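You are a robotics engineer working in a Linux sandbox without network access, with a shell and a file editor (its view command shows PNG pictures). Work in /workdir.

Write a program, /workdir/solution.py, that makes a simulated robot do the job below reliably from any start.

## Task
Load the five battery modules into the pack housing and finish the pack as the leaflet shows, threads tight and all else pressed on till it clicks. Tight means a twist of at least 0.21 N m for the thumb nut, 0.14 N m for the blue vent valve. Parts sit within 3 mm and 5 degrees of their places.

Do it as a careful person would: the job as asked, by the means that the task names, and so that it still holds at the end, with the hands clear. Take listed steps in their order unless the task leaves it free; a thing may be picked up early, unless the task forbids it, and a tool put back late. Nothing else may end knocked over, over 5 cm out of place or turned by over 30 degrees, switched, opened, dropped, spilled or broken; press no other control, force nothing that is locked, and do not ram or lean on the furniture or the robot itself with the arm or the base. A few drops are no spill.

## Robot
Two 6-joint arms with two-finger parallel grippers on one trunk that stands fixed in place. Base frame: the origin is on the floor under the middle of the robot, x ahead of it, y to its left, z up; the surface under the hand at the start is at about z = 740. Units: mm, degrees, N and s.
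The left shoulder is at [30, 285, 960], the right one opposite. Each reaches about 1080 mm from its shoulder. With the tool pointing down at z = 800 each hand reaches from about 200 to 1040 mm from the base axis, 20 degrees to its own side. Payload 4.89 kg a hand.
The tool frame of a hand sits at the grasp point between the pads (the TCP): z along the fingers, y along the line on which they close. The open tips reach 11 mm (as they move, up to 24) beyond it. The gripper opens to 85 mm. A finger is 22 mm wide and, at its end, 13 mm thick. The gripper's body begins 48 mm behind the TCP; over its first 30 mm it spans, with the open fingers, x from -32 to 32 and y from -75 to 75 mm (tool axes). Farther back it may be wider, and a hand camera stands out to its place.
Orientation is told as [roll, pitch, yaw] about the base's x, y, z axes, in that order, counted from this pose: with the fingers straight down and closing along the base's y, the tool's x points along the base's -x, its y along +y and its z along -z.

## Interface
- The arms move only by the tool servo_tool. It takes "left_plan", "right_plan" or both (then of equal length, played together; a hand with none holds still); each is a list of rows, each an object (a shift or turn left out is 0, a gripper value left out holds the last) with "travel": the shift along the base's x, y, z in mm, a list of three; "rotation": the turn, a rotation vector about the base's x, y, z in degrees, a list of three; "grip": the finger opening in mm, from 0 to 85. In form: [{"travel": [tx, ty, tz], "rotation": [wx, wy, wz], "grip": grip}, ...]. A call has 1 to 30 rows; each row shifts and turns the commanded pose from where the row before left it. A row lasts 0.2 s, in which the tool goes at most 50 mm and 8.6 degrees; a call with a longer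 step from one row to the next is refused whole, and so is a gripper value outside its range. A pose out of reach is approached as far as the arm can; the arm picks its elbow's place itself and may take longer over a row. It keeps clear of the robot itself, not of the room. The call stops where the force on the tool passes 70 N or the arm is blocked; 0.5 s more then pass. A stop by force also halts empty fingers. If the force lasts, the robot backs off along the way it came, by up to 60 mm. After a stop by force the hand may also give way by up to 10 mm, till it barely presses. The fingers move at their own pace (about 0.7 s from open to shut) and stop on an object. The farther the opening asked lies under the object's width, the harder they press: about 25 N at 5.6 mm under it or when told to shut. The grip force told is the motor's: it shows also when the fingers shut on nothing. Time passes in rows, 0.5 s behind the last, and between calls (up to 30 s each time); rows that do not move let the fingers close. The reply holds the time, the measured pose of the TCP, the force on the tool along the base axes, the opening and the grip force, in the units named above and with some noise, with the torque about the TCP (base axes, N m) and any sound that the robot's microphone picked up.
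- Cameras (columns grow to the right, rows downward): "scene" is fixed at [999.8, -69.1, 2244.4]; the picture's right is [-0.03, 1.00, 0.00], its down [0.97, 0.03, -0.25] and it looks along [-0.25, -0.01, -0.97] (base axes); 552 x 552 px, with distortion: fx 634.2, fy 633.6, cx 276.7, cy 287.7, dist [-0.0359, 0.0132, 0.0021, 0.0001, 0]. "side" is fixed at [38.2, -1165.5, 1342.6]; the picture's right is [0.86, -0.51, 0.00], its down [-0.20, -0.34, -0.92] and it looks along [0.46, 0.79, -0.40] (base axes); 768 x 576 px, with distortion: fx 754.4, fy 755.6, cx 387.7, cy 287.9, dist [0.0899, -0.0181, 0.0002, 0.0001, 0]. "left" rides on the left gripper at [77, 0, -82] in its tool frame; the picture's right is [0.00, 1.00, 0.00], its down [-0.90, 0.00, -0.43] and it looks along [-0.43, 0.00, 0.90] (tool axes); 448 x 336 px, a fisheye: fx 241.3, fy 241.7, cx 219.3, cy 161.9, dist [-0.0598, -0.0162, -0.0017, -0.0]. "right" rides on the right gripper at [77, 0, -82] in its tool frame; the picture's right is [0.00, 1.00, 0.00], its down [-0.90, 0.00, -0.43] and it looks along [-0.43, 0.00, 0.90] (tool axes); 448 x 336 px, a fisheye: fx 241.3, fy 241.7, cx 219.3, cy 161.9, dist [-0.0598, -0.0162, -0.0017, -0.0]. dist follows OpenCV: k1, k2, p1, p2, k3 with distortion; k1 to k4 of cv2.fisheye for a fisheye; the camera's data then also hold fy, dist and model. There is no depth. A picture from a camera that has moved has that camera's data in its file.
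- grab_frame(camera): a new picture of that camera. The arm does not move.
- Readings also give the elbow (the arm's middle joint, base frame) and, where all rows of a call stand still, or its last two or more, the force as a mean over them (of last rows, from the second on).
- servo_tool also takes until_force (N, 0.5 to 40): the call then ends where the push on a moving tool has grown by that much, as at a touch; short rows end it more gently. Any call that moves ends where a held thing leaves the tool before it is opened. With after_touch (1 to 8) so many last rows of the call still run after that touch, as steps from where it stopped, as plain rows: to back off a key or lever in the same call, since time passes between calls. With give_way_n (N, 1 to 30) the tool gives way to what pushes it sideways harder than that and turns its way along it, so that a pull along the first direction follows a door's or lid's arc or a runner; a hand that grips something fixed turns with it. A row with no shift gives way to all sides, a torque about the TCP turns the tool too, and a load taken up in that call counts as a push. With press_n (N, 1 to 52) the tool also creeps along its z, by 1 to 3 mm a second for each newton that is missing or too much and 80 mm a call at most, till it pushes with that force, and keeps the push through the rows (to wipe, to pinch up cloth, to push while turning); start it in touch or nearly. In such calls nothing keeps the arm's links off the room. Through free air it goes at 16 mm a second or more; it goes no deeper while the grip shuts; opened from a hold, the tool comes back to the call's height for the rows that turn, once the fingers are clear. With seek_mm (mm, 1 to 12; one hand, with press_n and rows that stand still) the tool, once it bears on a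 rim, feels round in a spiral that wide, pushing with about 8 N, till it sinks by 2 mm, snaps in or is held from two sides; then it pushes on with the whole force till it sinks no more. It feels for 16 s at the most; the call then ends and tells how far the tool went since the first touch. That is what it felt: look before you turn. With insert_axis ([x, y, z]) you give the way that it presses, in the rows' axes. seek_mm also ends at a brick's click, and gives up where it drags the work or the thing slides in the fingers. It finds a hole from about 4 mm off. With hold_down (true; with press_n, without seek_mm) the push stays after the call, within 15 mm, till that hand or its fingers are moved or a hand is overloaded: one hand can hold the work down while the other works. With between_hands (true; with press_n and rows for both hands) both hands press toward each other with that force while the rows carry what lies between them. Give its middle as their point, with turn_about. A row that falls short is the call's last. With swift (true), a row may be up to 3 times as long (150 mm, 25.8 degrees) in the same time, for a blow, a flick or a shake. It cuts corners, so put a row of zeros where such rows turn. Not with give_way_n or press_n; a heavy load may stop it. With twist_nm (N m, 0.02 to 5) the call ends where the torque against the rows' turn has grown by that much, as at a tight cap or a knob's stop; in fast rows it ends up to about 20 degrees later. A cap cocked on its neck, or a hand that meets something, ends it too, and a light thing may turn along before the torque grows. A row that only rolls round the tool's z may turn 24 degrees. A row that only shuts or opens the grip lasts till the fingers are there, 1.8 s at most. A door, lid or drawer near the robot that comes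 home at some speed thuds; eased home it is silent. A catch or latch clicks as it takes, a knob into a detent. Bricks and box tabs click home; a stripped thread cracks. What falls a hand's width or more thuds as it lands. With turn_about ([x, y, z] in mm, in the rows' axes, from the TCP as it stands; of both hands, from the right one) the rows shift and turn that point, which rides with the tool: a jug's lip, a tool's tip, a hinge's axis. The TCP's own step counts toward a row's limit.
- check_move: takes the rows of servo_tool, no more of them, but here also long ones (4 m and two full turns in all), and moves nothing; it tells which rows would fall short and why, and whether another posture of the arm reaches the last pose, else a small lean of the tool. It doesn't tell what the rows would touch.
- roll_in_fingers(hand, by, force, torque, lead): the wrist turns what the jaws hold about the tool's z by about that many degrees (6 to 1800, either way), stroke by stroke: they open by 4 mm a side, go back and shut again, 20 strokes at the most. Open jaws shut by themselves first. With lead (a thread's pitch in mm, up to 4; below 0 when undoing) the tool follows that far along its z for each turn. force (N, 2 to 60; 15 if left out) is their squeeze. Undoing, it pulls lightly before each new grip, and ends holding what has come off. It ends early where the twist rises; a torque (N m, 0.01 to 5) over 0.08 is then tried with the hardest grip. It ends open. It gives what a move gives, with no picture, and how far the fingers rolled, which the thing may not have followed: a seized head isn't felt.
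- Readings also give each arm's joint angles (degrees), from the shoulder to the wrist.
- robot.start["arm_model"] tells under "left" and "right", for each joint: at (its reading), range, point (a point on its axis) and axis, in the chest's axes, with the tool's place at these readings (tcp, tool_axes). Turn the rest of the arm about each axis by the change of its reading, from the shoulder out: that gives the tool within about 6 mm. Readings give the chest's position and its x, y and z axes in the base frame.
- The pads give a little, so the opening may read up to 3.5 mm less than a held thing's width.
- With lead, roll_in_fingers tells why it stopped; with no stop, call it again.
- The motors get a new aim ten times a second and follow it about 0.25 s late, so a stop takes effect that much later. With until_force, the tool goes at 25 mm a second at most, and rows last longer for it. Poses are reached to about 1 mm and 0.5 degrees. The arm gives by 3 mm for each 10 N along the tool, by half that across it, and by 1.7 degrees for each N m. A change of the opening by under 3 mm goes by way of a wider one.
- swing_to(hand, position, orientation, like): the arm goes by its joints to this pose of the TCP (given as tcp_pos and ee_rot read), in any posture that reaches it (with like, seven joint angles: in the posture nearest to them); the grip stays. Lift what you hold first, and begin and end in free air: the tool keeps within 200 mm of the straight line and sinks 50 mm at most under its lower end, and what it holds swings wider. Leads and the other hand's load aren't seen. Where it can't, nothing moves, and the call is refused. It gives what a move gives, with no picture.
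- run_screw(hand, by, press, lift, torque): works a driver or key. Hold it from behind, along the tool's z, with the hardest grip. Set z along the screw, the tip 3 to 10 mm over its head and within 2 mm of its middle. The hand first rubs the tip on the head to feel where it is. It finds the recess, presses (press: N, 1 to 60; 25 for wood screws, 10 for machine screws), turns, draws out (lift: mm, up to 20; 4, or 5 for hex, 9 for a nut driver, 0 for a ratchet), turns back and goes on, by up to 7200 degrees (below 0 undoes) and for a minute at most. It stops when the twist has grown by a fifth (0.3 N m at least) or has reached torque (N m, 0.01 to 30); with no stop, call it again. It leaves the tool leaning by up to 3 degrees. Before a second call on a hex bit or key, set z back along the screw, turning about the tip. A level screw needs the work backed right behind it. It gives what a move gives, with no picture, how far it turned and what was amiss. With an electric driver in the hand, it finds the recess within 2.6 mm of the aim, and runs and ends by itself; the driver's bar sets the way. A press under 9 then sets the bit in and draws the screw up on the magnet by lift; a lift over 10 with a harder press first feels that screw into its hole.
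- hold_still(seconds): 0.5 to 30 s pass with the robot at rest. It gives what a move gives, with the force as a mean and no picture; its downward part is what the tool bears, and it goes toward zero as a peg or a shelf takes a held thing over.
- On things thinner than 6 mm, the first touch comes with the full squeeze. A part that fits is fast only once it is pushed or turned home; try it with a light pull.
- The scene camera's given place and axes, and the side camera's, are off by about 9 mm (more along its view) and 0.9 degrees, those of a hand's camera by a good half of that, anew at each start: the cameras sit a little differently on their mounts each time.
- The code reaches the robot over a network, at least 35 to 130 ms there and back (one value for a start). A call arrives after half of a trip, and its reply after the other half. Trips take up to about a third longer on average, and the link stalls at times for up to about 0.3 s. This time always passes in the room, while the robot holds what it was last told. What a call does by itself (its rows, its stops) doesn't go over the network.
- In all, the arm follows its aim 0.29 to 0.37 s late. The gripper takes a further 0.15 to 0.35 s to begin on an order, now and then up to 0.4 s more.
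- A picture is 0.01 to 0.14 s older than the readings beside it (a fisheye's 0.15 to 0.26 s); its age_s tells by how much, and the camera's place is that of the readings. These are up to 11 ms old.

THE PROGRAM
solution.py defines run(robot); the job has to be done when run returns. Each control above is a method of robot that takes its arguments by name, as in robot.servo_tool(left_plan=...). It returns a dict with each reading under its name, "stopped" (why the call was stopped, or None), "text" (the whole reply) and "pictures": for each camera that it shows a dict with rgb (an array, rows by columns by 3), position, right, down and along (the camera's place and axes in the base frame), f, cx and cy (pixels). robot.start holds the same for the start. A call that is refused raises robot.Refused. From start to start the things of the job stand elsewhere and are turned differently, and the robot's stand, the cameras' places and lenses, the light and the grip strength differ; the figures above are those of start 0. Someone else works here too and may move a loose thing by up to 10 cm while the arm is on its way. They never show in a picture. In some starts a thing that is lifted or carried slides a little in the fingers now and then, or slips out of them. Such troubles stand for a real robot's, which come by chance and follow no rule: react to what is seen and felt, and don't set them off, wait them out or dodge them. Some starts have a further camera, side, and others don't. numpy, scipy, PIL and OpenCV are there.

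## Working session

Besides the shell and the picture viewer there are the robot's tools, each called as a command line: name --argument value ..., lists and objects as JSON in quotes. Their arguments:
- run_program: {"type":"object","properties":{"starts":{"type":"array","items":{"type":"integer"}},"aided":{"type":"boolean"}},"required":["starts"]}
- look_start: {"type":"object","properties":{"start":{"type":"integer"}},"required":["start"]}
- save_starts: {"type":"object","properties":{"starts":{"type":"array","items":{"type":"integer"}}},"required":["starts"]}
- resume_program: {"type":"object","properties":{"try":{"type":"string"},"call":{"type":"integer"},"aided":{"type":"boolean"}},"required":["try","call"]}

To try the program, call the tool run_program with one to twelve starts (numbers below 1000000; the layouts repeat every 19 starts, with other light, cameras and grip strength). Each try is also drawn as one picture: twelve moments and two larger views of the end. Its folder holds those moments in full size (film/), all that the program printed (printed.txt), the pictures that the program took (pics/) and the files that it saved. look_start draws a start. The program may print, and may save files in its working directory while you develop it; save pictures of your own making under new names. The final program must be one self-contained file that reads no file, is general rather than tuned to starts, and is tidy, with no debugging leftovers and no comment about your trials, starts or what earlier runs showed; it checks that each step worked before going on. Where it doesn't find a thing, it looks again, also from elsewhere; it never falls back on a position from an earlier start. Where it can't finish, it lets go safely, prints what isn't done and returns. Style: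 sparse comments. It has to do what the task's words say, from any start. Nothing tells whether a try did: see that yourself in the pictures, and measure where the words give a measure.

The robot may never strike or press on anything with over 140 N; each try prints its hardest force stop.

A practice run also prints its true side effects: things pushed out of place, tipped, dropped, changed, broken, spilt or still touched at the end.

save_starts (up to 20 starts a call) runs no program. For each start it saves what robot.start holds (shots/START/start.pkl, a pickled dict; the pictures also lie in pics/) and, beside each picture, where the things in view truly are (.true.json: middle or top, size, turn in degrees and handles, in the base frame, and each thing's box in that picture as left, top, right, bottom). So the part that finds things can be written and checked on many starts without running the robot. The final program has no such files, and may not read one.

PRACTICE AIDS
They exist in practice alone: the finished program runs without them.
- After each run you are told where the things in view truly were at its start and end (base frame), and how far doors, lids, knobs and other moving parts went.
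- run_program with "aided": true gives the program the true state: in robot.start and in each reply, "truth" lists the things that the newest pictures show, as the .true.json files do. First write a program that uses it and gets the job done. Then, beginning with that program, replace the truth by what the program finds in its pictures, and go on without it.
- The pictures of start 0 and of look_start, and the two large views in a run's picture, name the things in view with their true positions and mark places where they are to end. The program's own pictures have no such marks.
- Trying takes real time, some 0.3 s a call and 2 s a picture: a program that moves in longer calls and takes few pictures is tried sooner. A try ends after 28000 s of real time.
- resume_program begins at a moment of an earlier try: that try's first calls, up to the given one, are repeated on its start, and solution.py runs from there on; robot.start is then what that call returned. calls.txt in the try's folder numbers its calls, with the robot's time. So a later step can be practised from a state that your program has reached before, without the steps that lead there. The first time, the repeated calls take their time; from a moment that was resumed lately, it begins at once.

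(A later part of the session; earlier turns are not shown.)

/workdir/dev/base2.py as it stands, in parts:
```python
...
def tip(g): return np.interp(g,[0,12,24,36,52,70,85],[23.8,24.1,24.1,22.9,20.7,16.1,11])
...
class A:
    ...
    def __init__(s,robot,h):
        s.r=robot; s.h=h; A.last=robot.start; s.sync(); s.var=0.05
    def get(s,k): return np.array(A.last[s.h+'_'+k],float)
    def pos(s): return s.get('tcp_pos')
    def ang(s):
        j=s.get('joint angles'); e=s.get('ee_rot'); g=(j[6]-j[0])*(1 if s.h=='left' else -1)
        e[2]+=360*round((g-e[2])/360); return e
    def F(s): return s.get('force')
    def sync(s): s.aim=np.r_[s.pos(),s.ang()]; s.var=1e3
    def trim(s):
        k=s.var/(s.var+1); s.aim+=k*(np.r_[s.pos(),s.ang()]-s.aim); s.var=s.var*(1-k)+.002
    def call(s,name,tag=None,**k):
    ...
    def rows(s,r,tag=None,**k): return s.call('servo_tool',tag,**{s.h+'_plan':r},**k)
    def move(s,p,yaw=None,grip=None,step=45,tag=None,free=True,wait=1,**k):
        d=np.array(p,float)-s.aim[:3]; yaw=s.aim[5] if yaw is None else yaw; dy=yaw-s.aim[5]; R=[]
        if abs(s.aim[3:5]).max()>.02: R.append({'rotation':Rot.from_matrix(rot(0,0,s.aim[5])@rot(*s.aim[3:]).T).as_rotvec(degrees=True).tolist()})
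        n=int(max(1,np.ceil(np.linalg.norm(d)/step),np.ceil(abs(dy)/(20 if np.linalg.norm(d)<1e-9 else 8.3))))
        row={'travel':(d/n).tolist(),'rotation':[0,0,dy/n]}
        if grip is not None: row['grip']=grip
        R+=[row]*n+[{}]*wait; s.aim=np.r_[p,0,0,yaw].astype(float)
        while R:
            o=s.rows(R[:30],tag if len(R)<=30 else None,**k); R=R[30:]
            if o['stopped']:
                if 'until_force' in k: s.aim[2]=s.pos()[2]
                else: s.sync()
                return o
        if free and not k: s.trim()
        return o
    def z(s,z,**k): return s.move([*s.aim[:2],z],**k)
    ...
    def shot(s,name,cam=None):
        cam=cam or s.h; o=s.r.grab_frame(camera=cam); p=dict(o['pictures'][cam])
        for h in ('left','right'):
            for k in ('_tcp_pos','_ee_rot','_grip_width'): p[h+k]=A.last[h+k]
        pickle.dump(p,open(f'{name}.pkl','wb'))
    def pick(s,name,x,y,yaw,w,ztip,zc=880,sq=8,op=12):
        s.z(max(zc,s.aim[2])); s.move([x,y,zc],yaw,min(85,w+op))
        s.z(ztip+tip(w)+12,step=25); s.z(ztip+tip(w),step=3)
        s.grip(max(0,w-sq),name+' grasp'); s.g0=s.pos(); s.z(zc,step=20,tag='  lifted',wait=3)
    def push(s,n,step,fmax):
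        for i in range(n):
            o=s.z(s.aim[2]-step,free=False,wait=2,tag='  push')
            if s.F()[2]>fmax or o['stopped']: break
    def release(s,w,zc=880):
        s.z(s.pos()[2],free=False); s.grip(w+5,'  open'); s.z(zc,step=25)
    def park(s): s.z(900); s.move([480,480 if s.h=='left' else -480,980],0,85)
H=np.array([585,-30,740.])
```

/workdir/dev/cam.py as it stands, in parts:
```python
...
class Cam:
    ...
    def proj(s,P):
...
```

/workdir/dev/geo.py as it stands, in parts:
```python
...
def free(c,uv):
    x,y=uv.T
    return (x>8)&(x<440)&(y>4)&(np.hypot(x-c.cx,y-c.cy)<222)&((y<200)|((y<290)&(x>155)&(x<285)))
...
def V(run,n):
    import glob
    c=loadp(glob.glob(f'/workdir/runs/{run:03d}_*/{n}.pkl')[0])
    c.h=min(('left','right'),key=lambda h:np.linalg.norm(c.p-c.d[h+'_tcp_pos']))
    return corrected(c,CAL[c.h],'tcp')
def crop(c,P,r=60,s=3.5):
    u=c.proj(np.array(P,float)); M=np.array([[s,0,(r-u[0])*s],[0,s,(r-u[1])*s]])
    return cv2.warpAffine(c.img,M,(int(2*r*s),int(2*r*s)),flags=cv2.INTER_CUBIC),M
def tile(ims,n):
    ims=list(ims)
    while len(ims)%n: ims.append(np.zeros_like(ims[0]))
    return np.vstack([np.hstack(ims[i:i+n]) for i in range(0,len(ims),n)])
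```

```bash
cd /workdir; head -42 runs/009_start0/printed.txt
```

```text
mod4 grasp 602.9 341.0 788.2 R 0.2 0.1 109.1 F -0.6 0.2 -0.3 M 0.04 0.06 -0.03 g 52.0 25.3 
  lifted 603.1 340.0 879.0 R 0.1 -0.2 109.1 F 0.0 -0.2 -4.4 M 0.11 0.02 -0.01 g 52.0 24.6 
  above 604.3 115.1 829.4 R -0.2 -0.1 0.3 F 0.2 -0.1 -4.5 M -0.02 -0.12 0.02 g 52.0 24.5 
  down 604.5 115.9 825.4 R -0.1 -0.1 0.3 F 0.3 0.1 -4.6 M -0.01 -0.11 -0.01 g 52.0 25.0 stopped in row 4 (left hand): touch
  push 604.9 114.9 824.0 R -0.2 0.3 0.1 F -0.3 -2.0 -2.8 M -0.06 0.1 0.15 g 52.0 24.7 
  push 604.8 115.0 824.1 R -0.3 0.3 0.2 F -0.6 -3.0 1.2 M -0.04 0.13 0.18 g 52.0 25.2 
  open 604.4 115.9 824.2 R -0.2 -0.2 0.1 F -0.5 0.1 0.7 M -0.02 -0.02 -0.03 g 57.3 0.2 
mod3 grasp 714.5 361.5 788.9 R 0.1 -0.1 107.0 F -0.1 1.1 0.7 M -0.1 0.01 0.06 g 51.9 24.7 
  lifted 713.9 361.3 880.8 R 0.1 -0.1 107.0 F 0.5 0.4 -5.1 M 0.0 0.02 0.01 g 51.9 25.0 
  above 586.1 41.4 830.0 R -0.1 0.1 0.0 F 0.5 0.4 -4.8 M 0.0 -0.01 0.0 g 51.9 24.8 
  down 585.9 42.4 811.1 R -0.1 0.1 0.0 F 0.3 -0.5 -4.6 M -0.03 0.0 0.03 g 51.9 24.8 stopped in row 10 (left hand): touch
  push 585.5 42.3 810.9 R 0.0 0.0 -0.1 F 0.7 -0.5 1.1 M 0.09 0.15 -0.05 g 51.9 24.7 
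  push 585.5 42.3 810.9 R 0.0 0.0 -0.1 F -0.6 0.7 6.4 M 0.11 0.05 0.06 g 51.9 25.2 
  open 585.5 42.3 810.9 R 0.0 0.0 0.0 F -0.1 0.3 -0.9 M 0.04 0.0 -0.01 g 57.6 0.0 
  top 585.9 42.1 825.6 R 0.0 0.0 0.0 F -0.3 0.3 0.8 M 0.03 -0.04 -0.01 g 0.1 14.7 stopped in row 12 (left hand): touch
  push 585.8 42.1 825.6 R 0.0 0.0 0.0 F -2.4 0.1 6.2 M 0.04 0.01 0.02 g 0.1 15.2 
  push 585.8 42.1 825.5 R 0.0 0.0 0.0 F -2.8 1.9 13.3 M 0.06 0.07 0.04 g 0.1 15.4 
  push 585.8 42.1 825.5 R 0.0 0.0 0.0 F -4.5 2.4 20.1 M 0.07 0.11 0.03 g 0.1 15.5 
  push 585.8 42.1 825.5 R 0.0 0.0 0.0 F -5.4 3.6 25.0 M 0.04 0.17 -0.01 g 0.1 15.8 
  push 585.8 42.1 825.5 R 0.0 -0.1 0.0 F -7.9 5.5 33.0 M 0.13 0.23 -0.02 g 0.1 15.0 
  push 585.8 42.1 825.5 R 0.0 -0.1 0.0 F -9.7 6.0 38.2 M 0.13 0.28 -0.03 g 0.1 14.8 
  push 585.8 42.0 825.5 R 0.0 -0.1 0.0 F -10.5 7.3 45.2 M 0.15 0.35 -0.01 g 0.1 14.6 
mod2 grasp 940.9 261.5 790.0 R -0.1 0.0 -0.1 F -0.6 0.3 0.9 M 0.0 0.06 -0.01 g 52.0 24.9 
  lifted 942.2 262.8 879.3 R -0.1 0.0 -0.1 F 0.7 0.4 -5.9 M 0.02 0.03 -0.01 g 52.0 24.7 
  above 585.8 -29.6 830.2 R 0.0 -0.2 180.0 F 0.1 0.2 -4.2 M 0.0 0.01 -0.01 g 52.0 25.0 
  down 586.1 -29.5 825.7 R 0.0 -0.2 180.0 F -0.7 -0.2 -4.6 M 0.01 0.01 0.01 g 52.0 24.7 stopped in row 4 (left hand): touch
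  push 586.1 -29.4 823.9 R 0.0 -0.2 180.0 F 0.2 -0.7 -4.7 M -0.02 0.01 0.0 g 52.0 24.9 
  push 585.8 -29.5 822.3 R 0.0 -0.2 180.0 F -0.8 -0.9 -4.8 M -0.01 -0.01 0.01 g 52.0 24.6 
  open 585.8 -29.5 822.3 R 0.0 -0.2 180.0 F 0.2 -0.1 -0.4 M 0.0 0.01 0.0 g 57.6 0.1 
  top 585.8 -30.0 825.8 R 0.0 -0.2 180.0 F 0.2 0.1 -0.3 M 0.0 0.0 0.02 g 0.0 20.7 stopped in row 13 (left hand): touch
  push 585.7 -29.4 825.8 R 0.1 -0.1 180.0 F -0.6 -1.9 5.3 M -0.03 -0.03 -0.01 g 0.0 15.4 
  push 585.7 -29.4 825.7 R 0.1 -0.1 180.0 F -2.3 -0.5 12.2 M 0.02 0.01 0.01 g 0.0 15.3 
  push 585.7 -29.4 825.7 R 0.1 0.0 180.0 F -3.6 -0.3 19.0 M -0.02 0.1 0.05 g 0.0 14.8 
  push 585.7 -29.4 825.7 R 0.1 0.0 180.0 F -6.0 1.0 25.5 M 0.05 0.12 -0.01 g 0.0 15.2 
  push 585.7 -29.4 825.7 R 0.1 0.0 180.0 F -6.9 2.4 31.8 M 0.07 0.18 -0.01 g 0.0 15.0 
  push 585.7 -29.4 825.7 R 0.1 0.0 180.0 F -7.8 4.2 38.7 M 0.08 0.22 -0.02 g 0.0 15.1 
  push 585.6 -29.5 825.7 R 0.0 0.1 180.0 F -10.7 7.3 45.9 M 0.18 0.37 -0.01 g 0.0 14.8 
mod1 grasp 679.3 -378.4 789.5 R -0.2 -0.2 95.1 F -0.1 0.9 3.0 M -0.19 -0.05 0.14 g 52.2 24.5 
  lifted 679.4 -379.6 879.6 R -0.2 -0.2 95.1 F 0.2 0.1 -4.8 M 0.03 0.03 0.02 g 52.2 24.4 
  above 583.4 -102.1 830.5 R 0.0 -0.2 0.1 F 0.5 0.3 -4.6 M -0.01 -0.01 0.01 g 52.2 24.8 
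  down 583.9 -102.3 826.8 R 0.0 -0.3 0.1 F 1.4 0.1 -4.4 M -0.03 -0.04 0.07 g 52.2 24.7 stopped in row 4 (right hand): touch
  push 583.8 -102.3 826.8 R 0.0 -0.2 0.1 F 2.7 -1.0 -1.6 M -0.03 0.05 0.02 g 52.2 25.4 
```

```bash
cd /workdir; cat runs/008_start0/printed.txt | tr -d "'" | cut -c1-420
```

```text
eps [0.7 1.2 0.1 (0.0 0.0 0.0), 0.7 1.2 0.1 (0.0 0.0 0.0), 0.7 1.2 0.1 (0.0 0.0 0.0), 0.7 1.2 0.1 (0.0 0.0 0.0), 0.7 1.2 0.1 (0.0 0.0 0.0), 0.7 1.2 0.0 (0.0 0.0 0.0), 0.7 1.2 0.0 (0.0 0.0 0.0), 0.7 1.2 0.0 (0.0 0.0 0.0)]
eps5 [0.7 1.2 -0.0 (0.0 0.0 0.0), 0.7 1.2 -0.1 (0.0 0.0 0.0), 0.7 1.2 -0.1 (0.0 0.0 0.0), 0.7 1.2 -0.2 (0.0 0.0 0.0), 0.7 1.2 -0.2 (0.0 0.0 0.0), 0.7 1.2 -0.3 (0.0 0.0 0.0), 0.7 1.2 -0.3 (0.0 0.0 0.0), 0.7 1.2 -0.4 (0.0 0.0 0.0)]
z1 [0.5 0.3 -0.5 (0.0 0.0 0.0), 0.8 0.1 -0.5 (0.0 0.0 0.0), 0.7 0.4 -0.3 (0.0 0.0 0.0), 0.7 0.4 -0.5 (0.0 0.0 0.0), 0.5 0.3 -0.7 (0.0 0.0 0.0), 0.7 0.4 -0.4 (0.0 0.0 0.0), 0.4 0.2 -0.7 (0.0 0.0 0.0), -0.4 0.3 -0.5 (0.0 0.0 0.0), -0.3 0.3 -0.5 (0.0 0.0 0.0), -0.3 0.3 0.6 (0.0 0.0 0.0), -0.2 0.4 -0.7 (0.0 0.0 0.0), -0.5 0.3 -0.6 (0.0 0.0 0.0)]
z2 zero [-0.2 -0.7 -0.5 (0.0 0.0 0.0), -0.5 -0.5 -0.3 (0.0 0.0 0.0), -0.5 0.3 -1.4 (0.0 0.0 0.0), -0.5 0.3 -1.5 (0.0 0.0 0.0), -0.4 0.3 -1.6 (0.0 0.0 0.0), -0.3 0.2 -1.4 (0.0 0.0 0.0), -0.3 0.4 -0.7 (0.0 0.0 0.0), -0.3 0.6 -0.8 (0.0 0.0 0.0)]
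z10/1 [-0.3 -0.8 -1.2 (0.0 0.0 0.0), -0.6 -0.7 -0.7 (0.0 0.0 0.0), -1.4 -0.1 -0.4 (0.0 0.0 0.0), -0.8 -0.6 -1.3 (0.0 0.0 0.0), -0.7 0.4 -0.7 (0.0 0.0 0.0), -0.8 0.1 -0.2 (0.0 0.0 0.0), 0.3 0.1 -0.9 (0.0 0.0 0.0), -0.3 0.3 -0.2 (0.0 0.0 0.0)]
z10/5 [-0.1 0.2 -0.9 (0.0 0.0 0.0), -0.3 -0.5 -0.4 (0.0 0.0 0.0), -0.2 -0.5 -0.9 (0.0 0.0 0.0), -0.2 0.5 -0.5 (0.0 0.0 0.0), -0.3 -0.1 -0.4 (0.0 0.0 0.0), -0.2 -0.2 -0.8 (0.0 0.0 0.0), -1.2 -0.4 -0.2 (0.0 0.0 0.0), 0.2 -0.0 -0.7 (0.0 0.0 0.0)]
z10/20 [-0.5 0.8 -0.4 (0.0 0.0 0.0), 0.7 0.5 -0.4 (0.0 0.0 0.0), -0.2 0.4 -0.7 (0.0 0.0 0.0), 0.6 0.1 -0.8 (0.0 0.0 0.0), -0.4 -0.0 -1.4 (0.0 0.0 0.0), -0.4 0.1 -0.3 (0.0 0.0 0.0), 0.0 -0.2 -1.1 (0.0 0.0 0.0), 0.3 -0.1 -0.8 (0.0 0.0 0.0)]
uf [0.1 -0.1 -0.9 (0.0 0.0 0.0), 0.0 -0.1 -0.6 (0.0 0.0 0.0), 0.1 -0.2 -0.2 (0.0 0.0 0.0), 0.5 -0.3 0.3 (0.0 0.0 0.0), -0.6 0.8 -0.2 (0.0 0.0 0.0), -0.2 -0.3 -0.1 (0.0 0.0 0.0), -0.2 0.6 -0.6 (0.0 0.0 0.0), -0.3 -0.0 -1.0 (0.0 0.0 0.0)]
gw [-0.3 -0.3 -0.7 (0.0 0.0 0.0), -0.4 -0.1 -0.6 (0.0 0.0 0.0), -0.2 -0.1 -1.3 (0.0 0.0 0.0), -0.5 0.2 -0.9 (0.0 0.0 0.0), -0.2 0.2 -0.6 (0.0 0.0 0.0), -0.2 0.2 -1.0 (0.0 0.0 0.0)]
x.2 [-0.4 0.2 -0.9 (0.0 0.0 0.0), -0.6 0.2 -0.9 (0.0 0.0 0.0), -0.8 0.2 -0.9 (0.0 0.0 0.0), -1.0 0.2 -0.9 (0.0 0.0 0.0), -1.2 0.2 -0.9 (0.0 0.0 0.0), -1.4 0.2 -0.9 (0.0 0.0 0.0), -0.6 0.3 -1.0 (0.0 0.0 0.0), -0.9 0.3 -1.0 (0.0 0.0 0.0), -1.1 0.2 -1.0 (0.0 0.0 0.0), -0.1 0.1 -1.0 (0.0 0.0 0.0), -0.4 0.2 -1.1 (0.0 0.0 0.0), -0.6 0.2 -1.1 (0.0 0.0 0.0), 0.2 0.4 -0.9 (0.0 0.0 0.0), -0.1 0.4 -1.1 (0.0 0.0 0.0)]
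x.7 [-0.8 0.4 -1.1 (0.0 0.0 0.0), -0.2 0.3 -0.7 (0.0 0.0 0.0), -1.0 0.3 -0.8 (0.0 0.0 0.0), -0.8 0.4 -1.0 (0.0 0.0 0.0), -1.6 0.4 -1.0 (0.0 0.0 0.0), -1.2 0.4 -0.8 (0.0 0.0 0.0), -0.7 0.4 -0.8 (0.0 0.0 0.0), -0.6 0.5 -0.9 (0.0 0.0 0.0)]
x1.5 [-0.0 0.5 -1.6 (0.0 0.0 0.0), -0.5 0.5 -1.8 (0.0 0.0 0.0), 0.2 -0.5 -1.7 (0.0 0.0 0.0), -0.2 0.3 -0.9 (0.0 0.0 0.0), 0.5 -0.5 -0.9 (0.0 0.0 0.0), -0.3 0.3 -0.9 (0.0 0.0 0.0), -0.5 0.5 -0.8 (0.0 0.0 0.0), 0.1 0.5 -0.9 (0.0 0.0 0.0)]
x2.7 [-0.8 0.4 -1.0 (0.0 0.0 0.0), -0.1 0.3 -0.4 (0.0 0.0 0.0), -0.5 -0.3 -0.7 (0.0 0.0 0.0), -0.2 -0.4 -0.5 (0.0 0.0 0.0), -1.0 0.8 -0.8 (0.0 0.0 0.0), -0.4 -0.4 -1.6 (0.0 0.0 0.0)]
r.13 [-0.4 -0.3 -1.4 (0.0 0.0 -0.1), -0.4 -0.3 -1.4 (0.0 0.0 -0.3), -0.4 0.5 -0.4 (0.0 0.0 0.1), -0.4 0.4 -0.5 (0.0 0.0 -0.0), -0.4 0.4 -0.5 (0.0 0.0 -0.2), -0.4 0.4 -0.5 (0.0 0.0 -0.3), -0.3 0.4 -1.9 (0.0 0.0 0.1), -0.3 0.4 -1.8 (0.0 0.0 -0.0), -0.3 0.4 -1.8 (0.0 0.0 -0.2), -0.3 0.4 -1.8 (0.0 0.0 -0.3), -0.3 0.4 -1.8 (0.0 0.0 0.1), -0.3 0.4 -1.8 (0.0 0.0 -0.1)]
r1.3 [-0.3 0.4 -1.8 (0.0 0.0 0.0), -0.3 0.4 -1.8 (0.0 0.0 -0.2), -0.4 0.4 -1.8 (0.0 0.0 0.1), -0.4 0.4 -1.9 (0.0 0.0 -0.1), -0.4 0.4 -1.9 (0.0 0.0 -0.1), -0.2 0.5 -0.7 (0.0 0.0 0.0)]
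r3.3 [-0.2 0.5 -1.0 (0.0 0.0 -0.1), -0.2 0.5 -1.0 (-0.1 0.0 -0.1), -0.2 0.5 -1.0 (-0.1 0.0 -0.1), -0.4 1.3 -1.1 (-0.1 0.0 -0.3), -0.4 0.1 -1.1 (0.0 0.0 -0.2), -0.7 1.1 -1.0 (-0.1 0.0 -0.3)]
```

```bash
cd /workdir/dev; python - <<'EOF'
s=open('base2.py').read()
s=s.replace("k=s.var/(s.var+1); s.aim+=k*(np.r_[s.pos(),s.ang()]-s.aim); s.var=s.var*(1-k)+.002","k=s.var/(s.var+1); s.aim+=k*(np.r_[s.pos(),s.ang()]-s.aim); s.var=s.var*(1-k)+.02")
s=s.replace("s.sync(); s.var=0.05","s.sync()").replace("s.var=1e3","s.var=1")
s=s.replace("if free and not k: s.trim()","s.var+=min(.5,np.linalg.norm(d)/500)\n        if free and not k and step<=12: s.trim()")
s=s.replace("s.z(ztip+tip(w)+12,step=25); s.z(ztip+tip(w),step=3)","s.z(ztip+tip(w)+36,step=25); s.z(ztip+tip(w)+28,step=4); s.z(ztip+tip(w)+22,step=3); s.z(ztip+tip(w),step=4)").replace('sq=8,','sq=12,')
s=s.replace("    def park(s)","""    def above(s,x,y,z,yaw=None,zc=880):
        s.move([x,y,zc],yaw); s.z(z+12,step=20)
        for k in (8,4,0): s.move([x,y,z+k],yaw,step=2,tag=None if k else '  above')
    def park(s)""")
s=s.replace("s.z(ztip+tip(w)+36,step=25); s.z(ztip+tip(w)+28,step=4); s.z(ztip+tip(w)+22,step=3); s.z(ztip+tip(w),step=4)","s.z(ztip+tip(w)+36,step=25)\n        for k in (28,22,0): s.move([x,y,ztip+tip(w)+k],yaw,step=4)")
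open('base2.py','w').write(s)
EOF
cat base2.py > ../solution.py; cat >> ../solution.py <<'EOF'
def run(robot):
    L=A(robot,'left'); R=A(robot,'right')
    R.above(585,-30.4,857,90,870)
    for i in range(8): 
        R.z(R.aim[2]-1.5,free=False,tag='  dn')
        if R.F()[2]>4: break
    R.z(820,step=2.5,until_force=4,tag='  down'); R.push(3,2,10); R.shot('bar_s'); R.release(24); R.shot('bar_t')
    R.pick('nut',864.3,-279.6,0,30,748); R.shot('nut_g')
    R.above(585,-228,860,0); R.shot('nut_a')
    R.z(830,step=2.5,until_force=3,tag='  down'); R.push(2,1,4); R.shot('nut_b')
EOF
```

```text
(no output)
```

resume_program --try "009_start0" --call 127

```text
start 0: the program ran to its end; ended at 255 s after 43 calls; force stops 0; side effects: pk nut1 is still touched; picture: runs/010_start0/film.png
truly, at the start (base frame, mm): small battery module middle [608.0, 323.0, 766.0], turned 19.0 degrees; small battery module middle [941.0, 261.0, 766.0], turned 90.0 degrees; small battery module middle [714.0, 360.0, 766.0], turned -163.0 degrees; small battery module middle [529.0, -403.0, 766.0], turned 3.0 degrees; small battery module middle [681.0, -380.0, 766.0], turned -175.0 degrees; black clamp bar middle [757.0, -3.0, 757.0], turned -89.0 degrees; thumb nut middle [837.0, 191.0, 749.0], turned 87.0 degrees; thumb nut middle [864.0, -280.0, 749.0], turned 38.0 degrees; orange busbar link middle [595.0, -512.0, 750.0], turned 4.0 degrees; orange busbar link middle [774.0, -323.0, 750.0], turned 90.0 degrees; orange busbar link middle [942.0, -354.0, 750.0], turned 105.0 degrees; orange busbar link middle [883.0, -381.0, 750.0], turned 101.0 degrees; red pole cover middle [797.0, 241.0, 751.0], turned 113.0 degrees; black pole cover middle [608.0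, -286.0, 751.0], turned -19.0 degrees; yellow coolant cap middle [702.0, 257.0, 751.0], turned 168.0 degrees; yellow coolant cap middle [813.0, 50.0, 751.0], turned 19.0 degrees
truly, at the end (base frame, mm): small battery module middle [585.0, 114.0, 789.0], turned -90.0 degrees; small battery module middle [586.0, -30.0, 789.0], turned -90.0 degrees; small battery module middle [585.0, 42.0, 789.0], turned 90.0 degrees; small battery module middle [585.0, -174.0, 788.0], turned -90.0 degrees; small battery module middle [581.0, -102.0, 796.0], turned 90.0 degrees; black clamp bar middle [757.0, -3.0, 757.0], turned -89.0 degrees; thumb nut middle [837.0, 191.0, 749.0], turned 87.0 degrees; thumb nut middle [585.0, -227.0, 835.0], turned 38.0 degrees; orange busbar link middle [595.0, -512.0, 750.0], turned 4.0 degrees; orange busbar link middle [774.0, -323.0, 750.0], turned 90.0 degrees; orange busbar link middle [942.0, -354.0, 750.0], turned 105.0 degrees; orange busbar link middle [883.0, -381.0, 750.0], turned 101.0 degrees; red pole cover middle [797.0, 241.0, 751.0], turned 113.0 degrees; black pole cover middle [608.0, -286.0, 751.0], turned -19.0 degrees; yellow coolant cap middle [702.0, 257.0, 751.0], turned 168.0 degrees; yellow coolant cap middle [813.0, 50.0, 751.0], turned 19.0 degrees
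  above 584.3 -31.3 857.3 R -0.1 0.1 90.1 F 0.1 0.4 0.0 M -0.02 -0.03 -0.02 g 15.4 0.0 
  dn 584.4 -31.2 855.7 R 0.4 -0.4 90.0 F -0.5 0.1 -0.3 M 0.04 0.02 0.03 g 15.4 0.0 
  dn 584.5 -30.0 854.4 R 0.4 -0.4 90.1 F -0.8 0.1 0.1 M -0.01 0.0 -0.01 g 15.4 0.1 
  dn 584.4 -30.2 852.7 R 0.4 -0.4 90.1 F -0.5 0.7 0.0 M -0.02 0.0 0.01 g 15.4 0.0 
  dn 584.4 -30.1 851.7 R 0.4 -0.4 90.1 F -0.2 -0.6 0.8 M -0.03 0.0 -0.06 g 15.4 0.1 
  dn 585.5 -30.1 849.7 R 0.4 -0.4 90.1 F 1.6 0.3 0.0 M 0.01 -0.02 0.0 g 15.4 0.0 
  dn 585.2 -30.1 847.5 R 0.4 -0.4 90.1 F -0.1 0.0 0.1 M -0.02 0.0 -0.02 g 15.4 0.0 
  dn 585.3 -30.3 846.7 R 0.4 -0.4 90.1 F -0.7 -0.5 0.2 M 0.01 -0.02 -0.02 g 15.4 0.1 
  dn 584.4 -30.4 845.6 R 0.4 -0.4 90.1 F -0.2 -0.2 0.1 M 0.01 -0.01 -0.01 g 15.4 0.0 
  down 585.0 -31.2 826.4 R 0.4 -0.4 90.1 F 0.0 -0.3 0.2 M 0.03 -0.01 -0.01 g 15.4 0.2 stopped in row 11 (right hand): touch
  push 585.0 -31.3 826.3 R 0.2 -0.4 90.0 F 0.1 -0.1 4.6 M -0.05 -0.08 -0.01 g 15.4 0.1 
  push 585.2 -31.2 826.2 R 0.2 -0.3 90.0 F -1.0 -0.4 8.0 M -0.09 -0.03 0.01 g 15.4 0.0 
  push 585.1 -31.2 826.2 R 0.1 -0.3 90.0 F -1.4 -1.6 12.2 M -0.14 -0.01 -0.03 g 15.4 0.0 
  open 584.7 -31.3 826.3 R 0.2 -0.2 90.0 F 0.5 0.7 -0.2 M 0.04 -0.03 -0.04 g 28.8 0.1 
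nut grasp 864.7 -279.0 771.2 R 0.4 -0.1 0.2 F 0.0 0.5 0.1 M 0.0 -0.01 -0.01 g 29.6 24.3 
  lifted 863.4 -279.1 880.7 R 0.4 -0.1 0.2 F 0.4 0.7 0.2 M 0.01 -0.04 0.0 g 29.6 24.7 
  above 585.3 -227.2 859.3 R -0.1 -0.1 -0.3 F 0.1 0.2 0.2 M -0.02 0.01 -0.01 g 29.6 24.3 
  down 585.6 -227.3 858.1 R -0.1 -0.1 -0.3 F 0.3 0.1 -1.2 M 0.03 0.01 0.0 g 29.6 25.1 stopped in row 4 (right hand): touch
  push 585.6 -227.5 856.8 R -0.1 -0.1 -0.3 F -0.7 -0.6 -0.9 M 0.04 -0.03 0.01 g 29.6 24.4 
  push 585.6 -227.5 856.9 R -0.1 -0.1 -0.3 F 0.2 -0.3 -0.3 M -0.03 -0.01 -0.01 g 29.6 24.7
```

```bash
cd /workdir; wc -l runs/009_start0/calls.txt runs/010_start0/calls.txt; tail -18 runs/009_start0/calls.txt; head -5 runs/010_start0/calls.txt; sed -n 108,130p runs/010_start0/calls.txt; ls runs/010_start0 runs/010_start0/film
```

```text
 127 runs/009_start0/calls.txt
 170 runs/010_start0/calls.txt
 297 total
110 179.3 s servo_tool
111 180.6 s servo_tool
112 181.7 s servo_tool
113 182.9 s servo_tool
114 184.0 s servo_tool
115 185.3 s servo_tool
116 185.4 s grab_frame
117 186.4 s servo_tool
118 189.5 s servo_tool
119 191.2 s servo_tool
120 192.8 s servo_tool
121 195.1 s servo_tool
122 196.2 s servo_tool
123 198.7 s servo_tool
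124 198.7 s grab_frame
125 200.4 s servo_tool
126 202.7 s servo_tool
127 202.8 s grab_frame
1 1.7 s servo_tool
2 3.6 s servo_tool
3 4.7 s servo_tool
4 8.3 s servo_tool
5 10.0 s servo_tool
108 174.8 s servo_tool
109 176.2 s servo_tool
110 177.5 s servo_tool
111 178.8 s servo_tool
112 179.8 s servo_tool
113 181.1 s servo_tool
114 182.1 s servo_tool
115 183.4 s servo_tool
116 183.5 s grab_frame
117 184.5 s servo_tool
118 187.6 s servo_tool
119 189.3 s servo_tool
120 190.9 s servo_tool
121 192.4 s servo_tool
122 193.5 s servo_tool
123 195.9 s servo_tool
124 196.0 s grab_frame
125 197.7 s servo_tool
126 200.0 s servo_tool
127 200.0 s grab_frame
128 201.3 s servo_tool
129 202.4 s servo_tool
130 203.7 s servo_tool
runs/010_start0:
bar_s.pkl
bar_t.pkl
calls.txt
film
film.png
nut_a.pkl
nut_b.pkl
nut_g.pkl
pics
printed.txt
solution.py

runs/010_start0/film:
00_0s.png
01_20s.png
02_38s.png
03_56s.png
04_73s.png
05_94s.png
06_112s.png
07_136s.png
08_162s.png
09_191s.png
10_225s.png
11_255s.png
```

View /workdir/runs/010_start0/film.png

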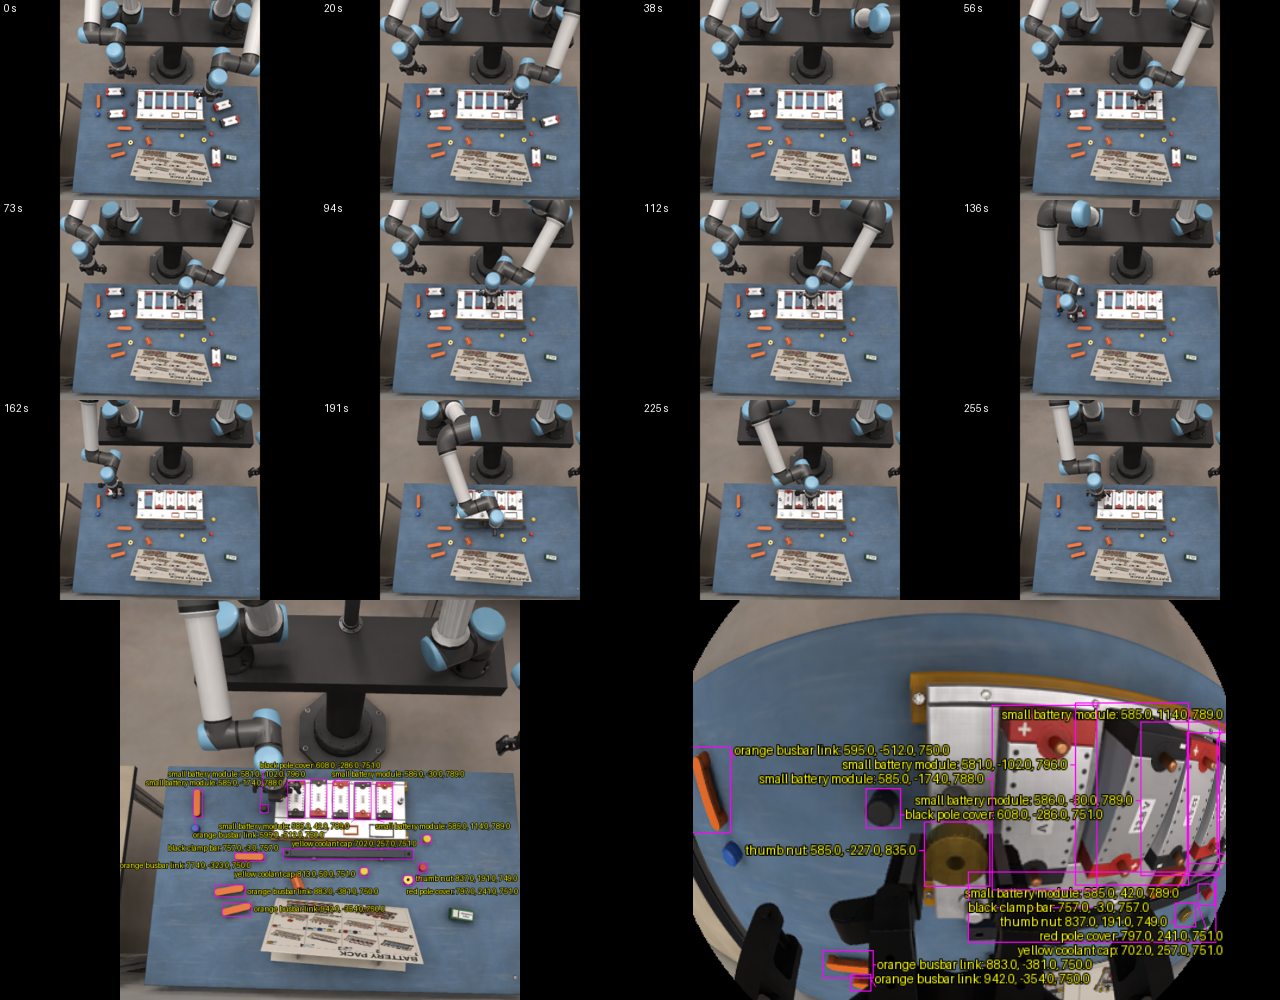

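```bash
cd /workdir/dev; python - <<'EOF'
from geo import *
from dims import near
import glob,os
ims=[]
for P in ([585+61,-102,775],[585-61,-102,775]):
    vs=[]
    for r,pat in ((2,'h*'),(3,'cal_*'),(7,'mod[234]_*')):
        for f in sorted(glob.glob(f'/workdir/runs/{r:03d}_*/{pat}.pkl')):
            c=V(r,os.path.basename(f)[:-4]); 
            for dy in (0,72,144,-72):
                Q=np.array(P,float)+[0,dy,0]; d=Q-c.p; n=np.linalg.norm(d)
                if r==7 and dy>0: continue
                if d@c.R[:,2]>.7*n and free(c,c.proj(Q)[None])[0] and d[0]*np.sign(P[0]-585)>.35*n: vs.append((n,f,c,Q))
    vs.sort(key=lambda a:a[0]); print([(round(v[0]),v[1][-14:]) for v in vs[:3]])
    for n,f,c,Q in vs[:3]: ims.append(crop(c,Q,70,3)[0])
cv2.imwrite('../pics/a.png',tile(ims,3))
EOF
```

```text
[(175, 'cal_left_2.pkl'), (178, 'cal_left_2.pkl'), (183, 'tart0/h1_3.pkl')]
[(179, 'cal_left_6.pkl'), (190, 'al_right_6.pkl'), (194, 'cal_left_6.pkl')]
```

View /workdir/pics/a.png

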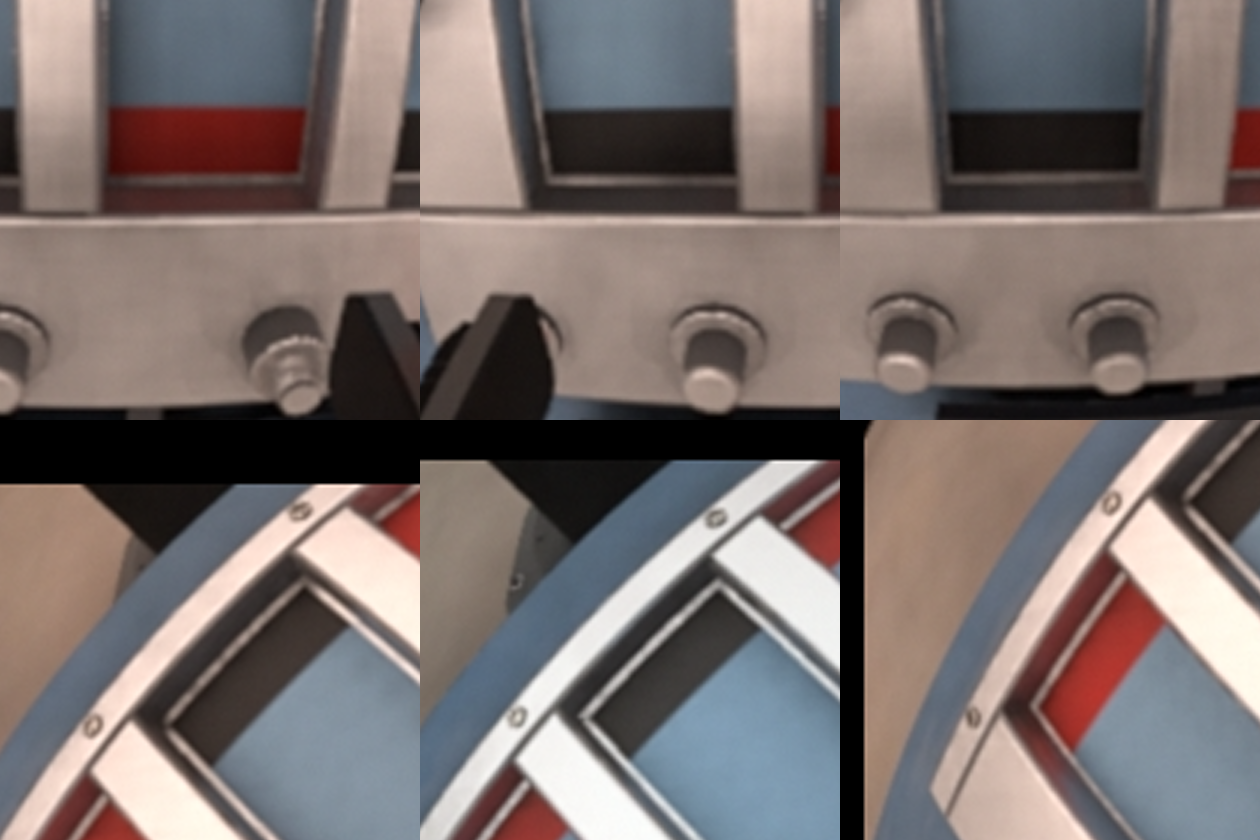

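```bash
cd /workdir/dev; cat >> base2.py <<'EOF'
def wrench(a): return np.r_[a.F(),a.get('moment')]
def put_module(a,i,x,y,yaw,ty,off,err=(0,0),log=True):
    u=np.array([np.cos(np.radians(yaw)),np.sin(np.radians(yaw))])
    a.pick(f'mod{i}',x+off*u[0],y+off*u[1],yaw,52,768)
    off=(a.g0[:2]-[x,y])@u; h=a.g0[2]-740
    t=H[:2]+[off*np.cos(np.radians(ty)),(i-2)*72]+err
    a.above(*t,778+h+3,ty); a.rows([{}]*4); w0=wrench(a); a.shot(f'mod{i}_a')
    for k in range(8):
        a.z(778+h-3,step=2,free=False,wait=4); w=wrench(a)-w0
        px=-(w[4]*1000+h*w[0])/max(w[2],.5); py=(w[3]*1000-h*w[1])/max(w[2],.5)
        print('   probe',(a.pos()-[*(t-err),778+h]).round(1),w.round(2),round(px),round(py))
        if w[2]<1.2 and np.hypot(*w[:2])<2: break
        d=np.zeros(2)
        if w[2]>1.2: d=-np.array([np.sign(px)*(abs(px)>25),np.sign(py)*(abs(py)>12)])
        else: d=w[:2]/np.hypot(*w[:2])
        a.move([*(a.aim[:2]+d),a.aim[2]],free=False)
    a.z(762+h-4,step=2.5,until_force=6,tag=f'  down exp {762+h:.1f}')
    a.release(52,850)
EOF
cat base2.py > ../solution.py; cat >> ../solution.py <<'EOF'
def run(robot):
    L=A(robot,'left'); R=A(robot,'right'); R.park()
    put_module(L,4,608,323,109,0,18,(2,0))
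    put_module(L,3,714,360,107,0,0,(-2,0))
    put_module(L,2,941,261,0,-180,0,(0,2.5)); L.park()
    put_module(R,1,681.05,-379.84,95,0,0,(3.5,-1.5))
    put_module(R,0,529,-403,93,0,18,(0,0))
    R.pick('bar',756.6,-3,90.55,24,754); R.shot('bar_g'); h=R.g0[2]-752
    R.above(585,-30,829+h+3,90); R.shot('bar_a')
    for i in range(6): 
        R.z(R.aim[2]-1.5,free=False,tag='  dn',wait=3)
        if R.F()[2]>3: break
    R.z(802+h-4,step=2.5,until_force=4,tag=f'  down {802+h}'); R.push(3,2,10); R.shot('bar_s'); R.release(24); R.shot('bar_t')
    R.pick('nut',864.3,-279.6,0,30,748); R.shot('nut_g')
    R.above(585,-228,864,0); R.shot('nut_a')
    R.z(830,step=2.5,until_force=3,tag='  down'); R.push(2,1,4); R.shot('nut_b')
EOF
```

```text
(no output)
```

run_program --starts '[0]'

```text
start 0: the program ran to its end; ended at 315 s after 206 calls; force stops 0; side effects: pk nut1 is still touched; picture: runs/011_start0/film.png
truly, at the start (base frame, mm): small battery module middle [608.0, 323.0, 766.0], turned 19.0 degrees; small battery module middle [941.0, 261.0, 766.0], turned 90.0 degrees; small battery module middle [714.0, 360.0, 766.0], turned -163.0 degrees; small battery module middle [529.0, -403.0, 766.0], turned 3.0 degrees; small battery module middle [681.0, -380.0, 766.0], turned -175.0 degrees; black clamp bar middle [757.0, -3.0, 757.0], turned -89.0 degrees; thumb nut middle [837.0, 191.0, 749.0], turned 87.0 degrees; thumb nut middle [864.0, -280.0, 749.0], turned 38.0 degrees; orange busbar link middle [595.0, -512.0, 750.0], turned 4.0 degrees; orange busbar link middle [774.0, -323.0, 750.0], turned 90.0 degrees; orange busbar link middle [942.0, -354.0, 750.0], turned 105.0 degrees; orange busbar link middle [883.0,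 -381.0, 750.0], turned 101.0 degrees; red pole cover middle [797.0, 241.0, 751.0], turned 113.0 degrees; black pole cover middle [608.0, -286.0, 751.0], turned -19.0 degrees; yellow coolant cap middle [702.0, 257.0, 751.0], turned 168.0 degrees; yellow coolant cap middle [813.0, 50.0, 751.0], turned 19.0 degrees
truly, at the end (base frame, mm): small battery module middle [585.0, 114.0, 788.0], turned -90.0 degrees; small battery module middle [585.0, -30.0, 788.0], turned -90.0 degrees; small battery module middle [585.0, 42.0, 789.0], turned 90.0 degrees; small battery module middle [586.0, -173.0, 789.0], turned -90.0 degrees; small battery module middle [587.0, -102.0, 796.0], turned 90.0 degrees; black clamp bar middle [585.0, -30.0, 815.0], turned -90.0 degrees; thumb nut middle [837.0, 191.0, 749.0], turned 87.0 degrees; thumb nut middle [585.0, -228.0, 830.0], turned 44.0 degrees; orange busbar link middle [595.0, -512.0, 750.0], turned 4.0 degrees; orange busbar link middle [774.0, -323.0, 750.0], turned 90.0 degrees; orange busbar link middle [942.0, -354.0, 750.0], turned 105.0 degrees; orange busbar link middle [883.0, -381.0, 750.0], turned 101.0 degrees; red pole cover middle [797.0, 241.0, 751.0], turned 113.0 degrees; black pole cover middle [608.0, -286.0, 751.0], turned -19.0 degrees; yellow coolant cap middle [702.0, 257.0, 751.0], turned 168.0 degrees; yellow coolant cap middle [813.0, 50.0, 751.0], turned 19.0 degrees
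ped in row 5 (right hand): touch
  open 586.2 -102.4 820.3 R 0.1 0.0 0.2 F 0.2 -0.5 0.9 M 0.0 0.0 0.0 g 57.7 0.0 
mod0 grasp 527.6 -385.2 788.9 R -0.2 0.1 93.0 F -0.8 -0.5 3.4 M 0.12 -0.04 -0.11 g 52.0 24.8 
  lifted 527.4 -384.9 880.1 R 0.0 -0.2 93.0 F -0.4 -0.7 -6.7 M 0.06 0.01 0.03 g 52.0 25.2 
  above 602.4 -174.3 829.6 R 0.1 0.0 0.1 F -0.4 0.0 -4.1 M -0.01 -0.08 0.0 g 52.0 24.3 
   probe [ 0.3  0.4 -2.7] [ 0.6  -0.6   0.   -0.01 -0.03 -0.07] 1 39
  down exp 810.9 603.2 -173.3 810.7 R -0.2 0.1 0.0 F -0.5 -0.5 -4.1 M 0.06 -0.1 -0.01 g 52.0 25.4 stopped in row 8 (right hand): touch
  open 603.2 -173.3 810.7 R -0.2 0.0 0.0 F -0.3 0.0 0.1 M 0.01 0.0 0.01 g 57.4 0.2 
bar grasp 757.4 -2.3 778.0 R 0.0 0.2 90.9 F 0.3 -0.5 1.9 M -0.02 -0.01 -0.03 g 23.9 25.1 
  lifted 757.0 -2.3 879.7 R 0.0 0.2 90.9 F -0.6 -0.1 -3.5 M -0.01 0.05 -0.03 g 23.9 24.4 
  above 584.3 -28.8 858.2 R -0.2 -0.1 89.8 F 1.2 0.3 -2.5 M -0.01 0.0 -0.03 g 23.9 24.6 
  dn 584.1 -30.1 855.6 R -0.2 -0.1 89.8 F 0.5 -0.3 -3.0 M 0.03 0.01 0.0 g 23.9 24.7 
  dn 584.3 -29.9 854.7 R -0.2 -0.1 89.8 F -0.7 0.4 -2.2 M 0.01 0.0 -0.03 g 23.9 24.5 
  dn 584.5 -30.0 853.4 R -0.2 0.1 89.9 F 0.3 1.1 -3.4 M -0.1 0.0 0.07 g 23.9 24.6 
  dn 584.4 -30.1 852.1 R -0.2 0.2 89.9 F 0.6 0.4 -0.7 M -0.19 -0.03 0.06 g 23.9 24.3 
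  dn 584.1 -29.9 850.3 R -0.2 -0.1 89.9 F -0.4 -0.9 -3.7 M 0.03 -0.02 0.02 g 23.9 24.9 
  dn 584.5 -29.9 849.3 R -0.2 -0.1 89.8 F -0.7 -0.1 -2.7 M 0.01 -0.01 0.02 g 23.9 24.7 
  down 828.0 584.5 -29.9 836.7 R -0.2 -0.1 89.8 F -0.2 0.4 -2.5 M 0.02 -0.06 0.02 g 23.9 24.3 stopped in row 8 (right hand): touch
  push 584.6 -29.8 836.3 R -0.3 0.3 89.8 F -0.6 0.0 1.9 M -0.17 -0.05 0.01 g 23.9 24.7 
  push 584.6 -29.7 835.1 R -0.3 0.2 89.8 F -0.6 -0.3 4.7 M -0.15 -0.03 0.04 g 23.9 25.0 
  push 584.8 -29.6 835.1 R -0.1 0.2 89.8 F -1.8 -1.7 9.1 M 0.02 -0.05 0.0 g 23.9 24.8 
  open 584.9 -29.6 834.2 R 0.0 0.2 89.8 F -0.7 0.0 -0.2 M 0.0 0.01 0.01 g 28.5 0.1 
nut grasp 864.2 -279.3 771.5 R 0.0 0.4 0.0 F 0.1 0.5 -0.4 M -0.03 0.02 -0.05 g 29.6 24.6 
  lifted 864.0 -279.1 880.4 R 0.1 0.4 0.0 F 0.6 0.7 0.0 M -0.03 -0.02 0.01 g 29.6 24.4 
  above 585.5 -228.6 863.9 R 0.0 0.2 0.0 F 0.7 -0.4 -0.6 M 0.0 0.02 0.02 g 29.6 24.6 
  down 585.4 -227.9 852.3 R 0.0 0.1 0.0 F -0.7 -0.3 -0.1 M 0.0 0.0 0.01 g 29.2 24.5 stopped in row 8 (right hand): touch
  push 585.3 -227.8 851.9 R 0.0 0.1 0.0 F 0.0 -0.8 1.7 M -0.01 0.01 -0.02 g 29.2 24.4 
  push 584.9 -227.8 851.6 R -0.2 0.2 0.0 F -0.9 -3.0 2.2 M -0.08 -0.03 0.02 g 29.2 24.8
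```

```bash
cd /workdir; head -24 runs/011_start0/printed.txt
```

```text
mod4 grasp 602.6 338.7 789.5 R -0.2 -0.2 108.8 F 0.5 0.7 0.2 M 0.01 0.0 -0.09 g 51.9 24.7 
  lifted 602.3 339.8 879.7 R -0.1 0.0 108.8 F -0.6 0.8 -5.7 M 0.07 0.03 -0.04 g 51.9 24.7 
  above 603.3 114.1 830.7 R -0.1 0.1 -0.1 F -0.7 -0.4 -5.1 M -0.02 -0.04 0.0 g 51.9 24.4 
   probe [ 2.   0.2 -1.5] [-2.6   1.9   4.2   0.06 -0.05  0.04] 43 -8
   probe [ 0.9  0.6 -2.3] [-1.9  -0.2   0.5   0.01  0.    0.08] 188 40
  down exp 811.5 601.9 114.4 811.4 R -0.2 0.1 -0.1 F -0.5 -0.5 -1.9 M -0.06 0.1 0.06 g 51.9 24.3 stopped in row 8 (left hand): touch
  open 601.9 114.4 811.4 R -0.2 0.1 -0.1 F 0.2 0.1 -0.3 M 0.02 -0.01 -0.06 g 57.8 0.1 
mod3 grasp 714.7 359.8 789.3 R 0.2 0.0 106.9 F 0.5 -1.2 0.0 M -0.01 -0.04 -0.07 g 51.8 24.6 
  lifted 714.0 358.9 880.3 R 0.2 0.0 106.9 F -0.4 -0.5 -4.6 M 0.0 0.01 0.02 g 51.8 24.4 
  above 583.3 41.2 830.3 R 0.0 0.0 -0.2 F 0.9 0.2 -4.9 M 0.02 0.01 0.0 g 51.8 24.9 
   probe [-1.2 -1.  -2.2] [-1.3   1.5   1.6   0.   -0.02  0.07] 53 -46
   probe [-1.9  0.5 -1.8] [ 2.2   1.3   2.1   0.01 -0.02  0.01] -42 -26
   probe [-1.6  1.  -2. ] [ 0.9  -1.1   3.6  -0.03  0.02  0.01] -18 7
   probe [-1.6  1.  -2.1] [ 1.2  -0.1   3.5  -0.01  0.06  0.05] -34 -1
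   probe [-0.8  1.1 -2.3] [-0.6  -1.6   0.9  -0.11  0.01  0.06] 22 -35
  down exp 811.3 583.8 42.4 811.3 R 0.1 -0.1 -0.1 F -0.6 0.0 -2.0 M 0.07 -0.1 0.02 g 51.8 24.7 stopped in row 8 (left hand): touch
  open 583.8 42.4 811.4 R 0.0 -0.1 -0.1 F 0.1 -0.2 -0.3 M 0.01 0.0 0.0 g 57.6 0.0 
mod2 grasp 940.6 261.6 789.2 R 0.1 -0.1 0.3 F -0.7 -0.2 1.4 M 0.03 0.08 -0.02 g 51.8 24.9 
  lifted 940.5 262.0 878.9 R 0.0 -0.1 0.4 F -0.6 -0.8 -5.0 M -0.01 -0.01 0.0 g 51.8 25.3 
  above 584.4 -25.9 829.9 R 0.4 -0.1 179.8 F 0.2 -1.0 -4.1 M -0.02 -0.03 -0.02 g 51.8 24.5 
   probe [ 0.2  3.2 -0.3] [-0.6  -1.5   6.9   0.06  0.06  0.06] -4 19
   probe [ 0.3  2.9 -0.4] [-0.7   1.2   8.7   0.18  0.08 -0.02] -5 14
   probe [ 0.3  2.8 -0.5] [-1.2   0.7   9.    0.23  0.06  0.05] 0 22
   probe [-0.6  0.5 -2.8] [ 1.4   0.3   1.8  -0.03  0.01  0.02] -44 -25
```

```bash
cd /workdir; sed -n 25,38p runs/011_start0/printed.txt; cd dev; python - <<'EOF'
from geo import *
ims=[V(11,n).img for n in ('mod4_a','mod1_a','bar_g','bar_a','bar_t','nut_b')]
cv2.imwrite('../pics/a.png',tile(ims,3))
EOF
```

```text
   probe [ 0.6  0.7 -2.6] [-0.9  -2.3   2.1  -0.11  0.04  0.07] 2 2
   probe [ 0.6  0.7 -2.6] [-1.4  -2.9   2.5  -0.09  0.04  0.05] 12 21
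   probe [ 0.6  0.6 -2.7] [ 0.4   0.1   1.5  -0.04 -0.03  0.03] 7 -30
   probe [ 0.6  0.8 -2.6] [ 0.6  -2.8   1.3  -0.12  0.    0.02] -23 14
  down exp 811.2 585.6 -29.7 811.0 R 0.0 0.5 179.8 F 0.1 0.6 -3.8 M -0.06 -0.14 0.03 g 51.8 24.9 stopped in row 8 (left hand): touch
  open 585.6 -29.8 811.1 R 0.0 0.5 179.8 F 0.9 -0.3 0.0 M 0.0 -0.02 -0.05 g 57.7 0.1 
mod1 grasp 680.5 -379.9 789.5 R -0.1 0.0 95.0 F 1.3 0.6 -0.2 M -0.14 -0.06 0.06 g 52.1 24.8 
  lifted 681.3 -378.2 879.1 R 0.0 -0.1 95.0 F -0.4 -0.2 -5.1 M -0.02 0.04 0.02 g 52.1 25.3 
  above 588.3 -103.7 830.2 R 0.1 0.0 -0.3 F 0.2 0.3 -5.8 M 0.0 0.0 0.01 g 52.1 24.7 
   probe [ 2.8 -1.6 -0.8] [-4.7  -2.4   5.4   0.01 -0.11 -0.01] 63 24
   probe [ 2.7 -1.8 -0.9] [-2.8   0.8   6.1   0.01 -0.1  -0.02] 39 -5
   probe [ 2.4 -1.9 -1.4] [ 2.    2.3   2.9   0.04  0.   -0.04] -34 -25
   probe [ 2.2 -1.6 -1.7] [-1.1   0.2   3.5   0.04 -0.12  0.  ] 50 9
   probe [ 2.2 -1.5 -1.7] [-1.    0.7   4.1   0.09 -0.06  0.  ] 27 14
```

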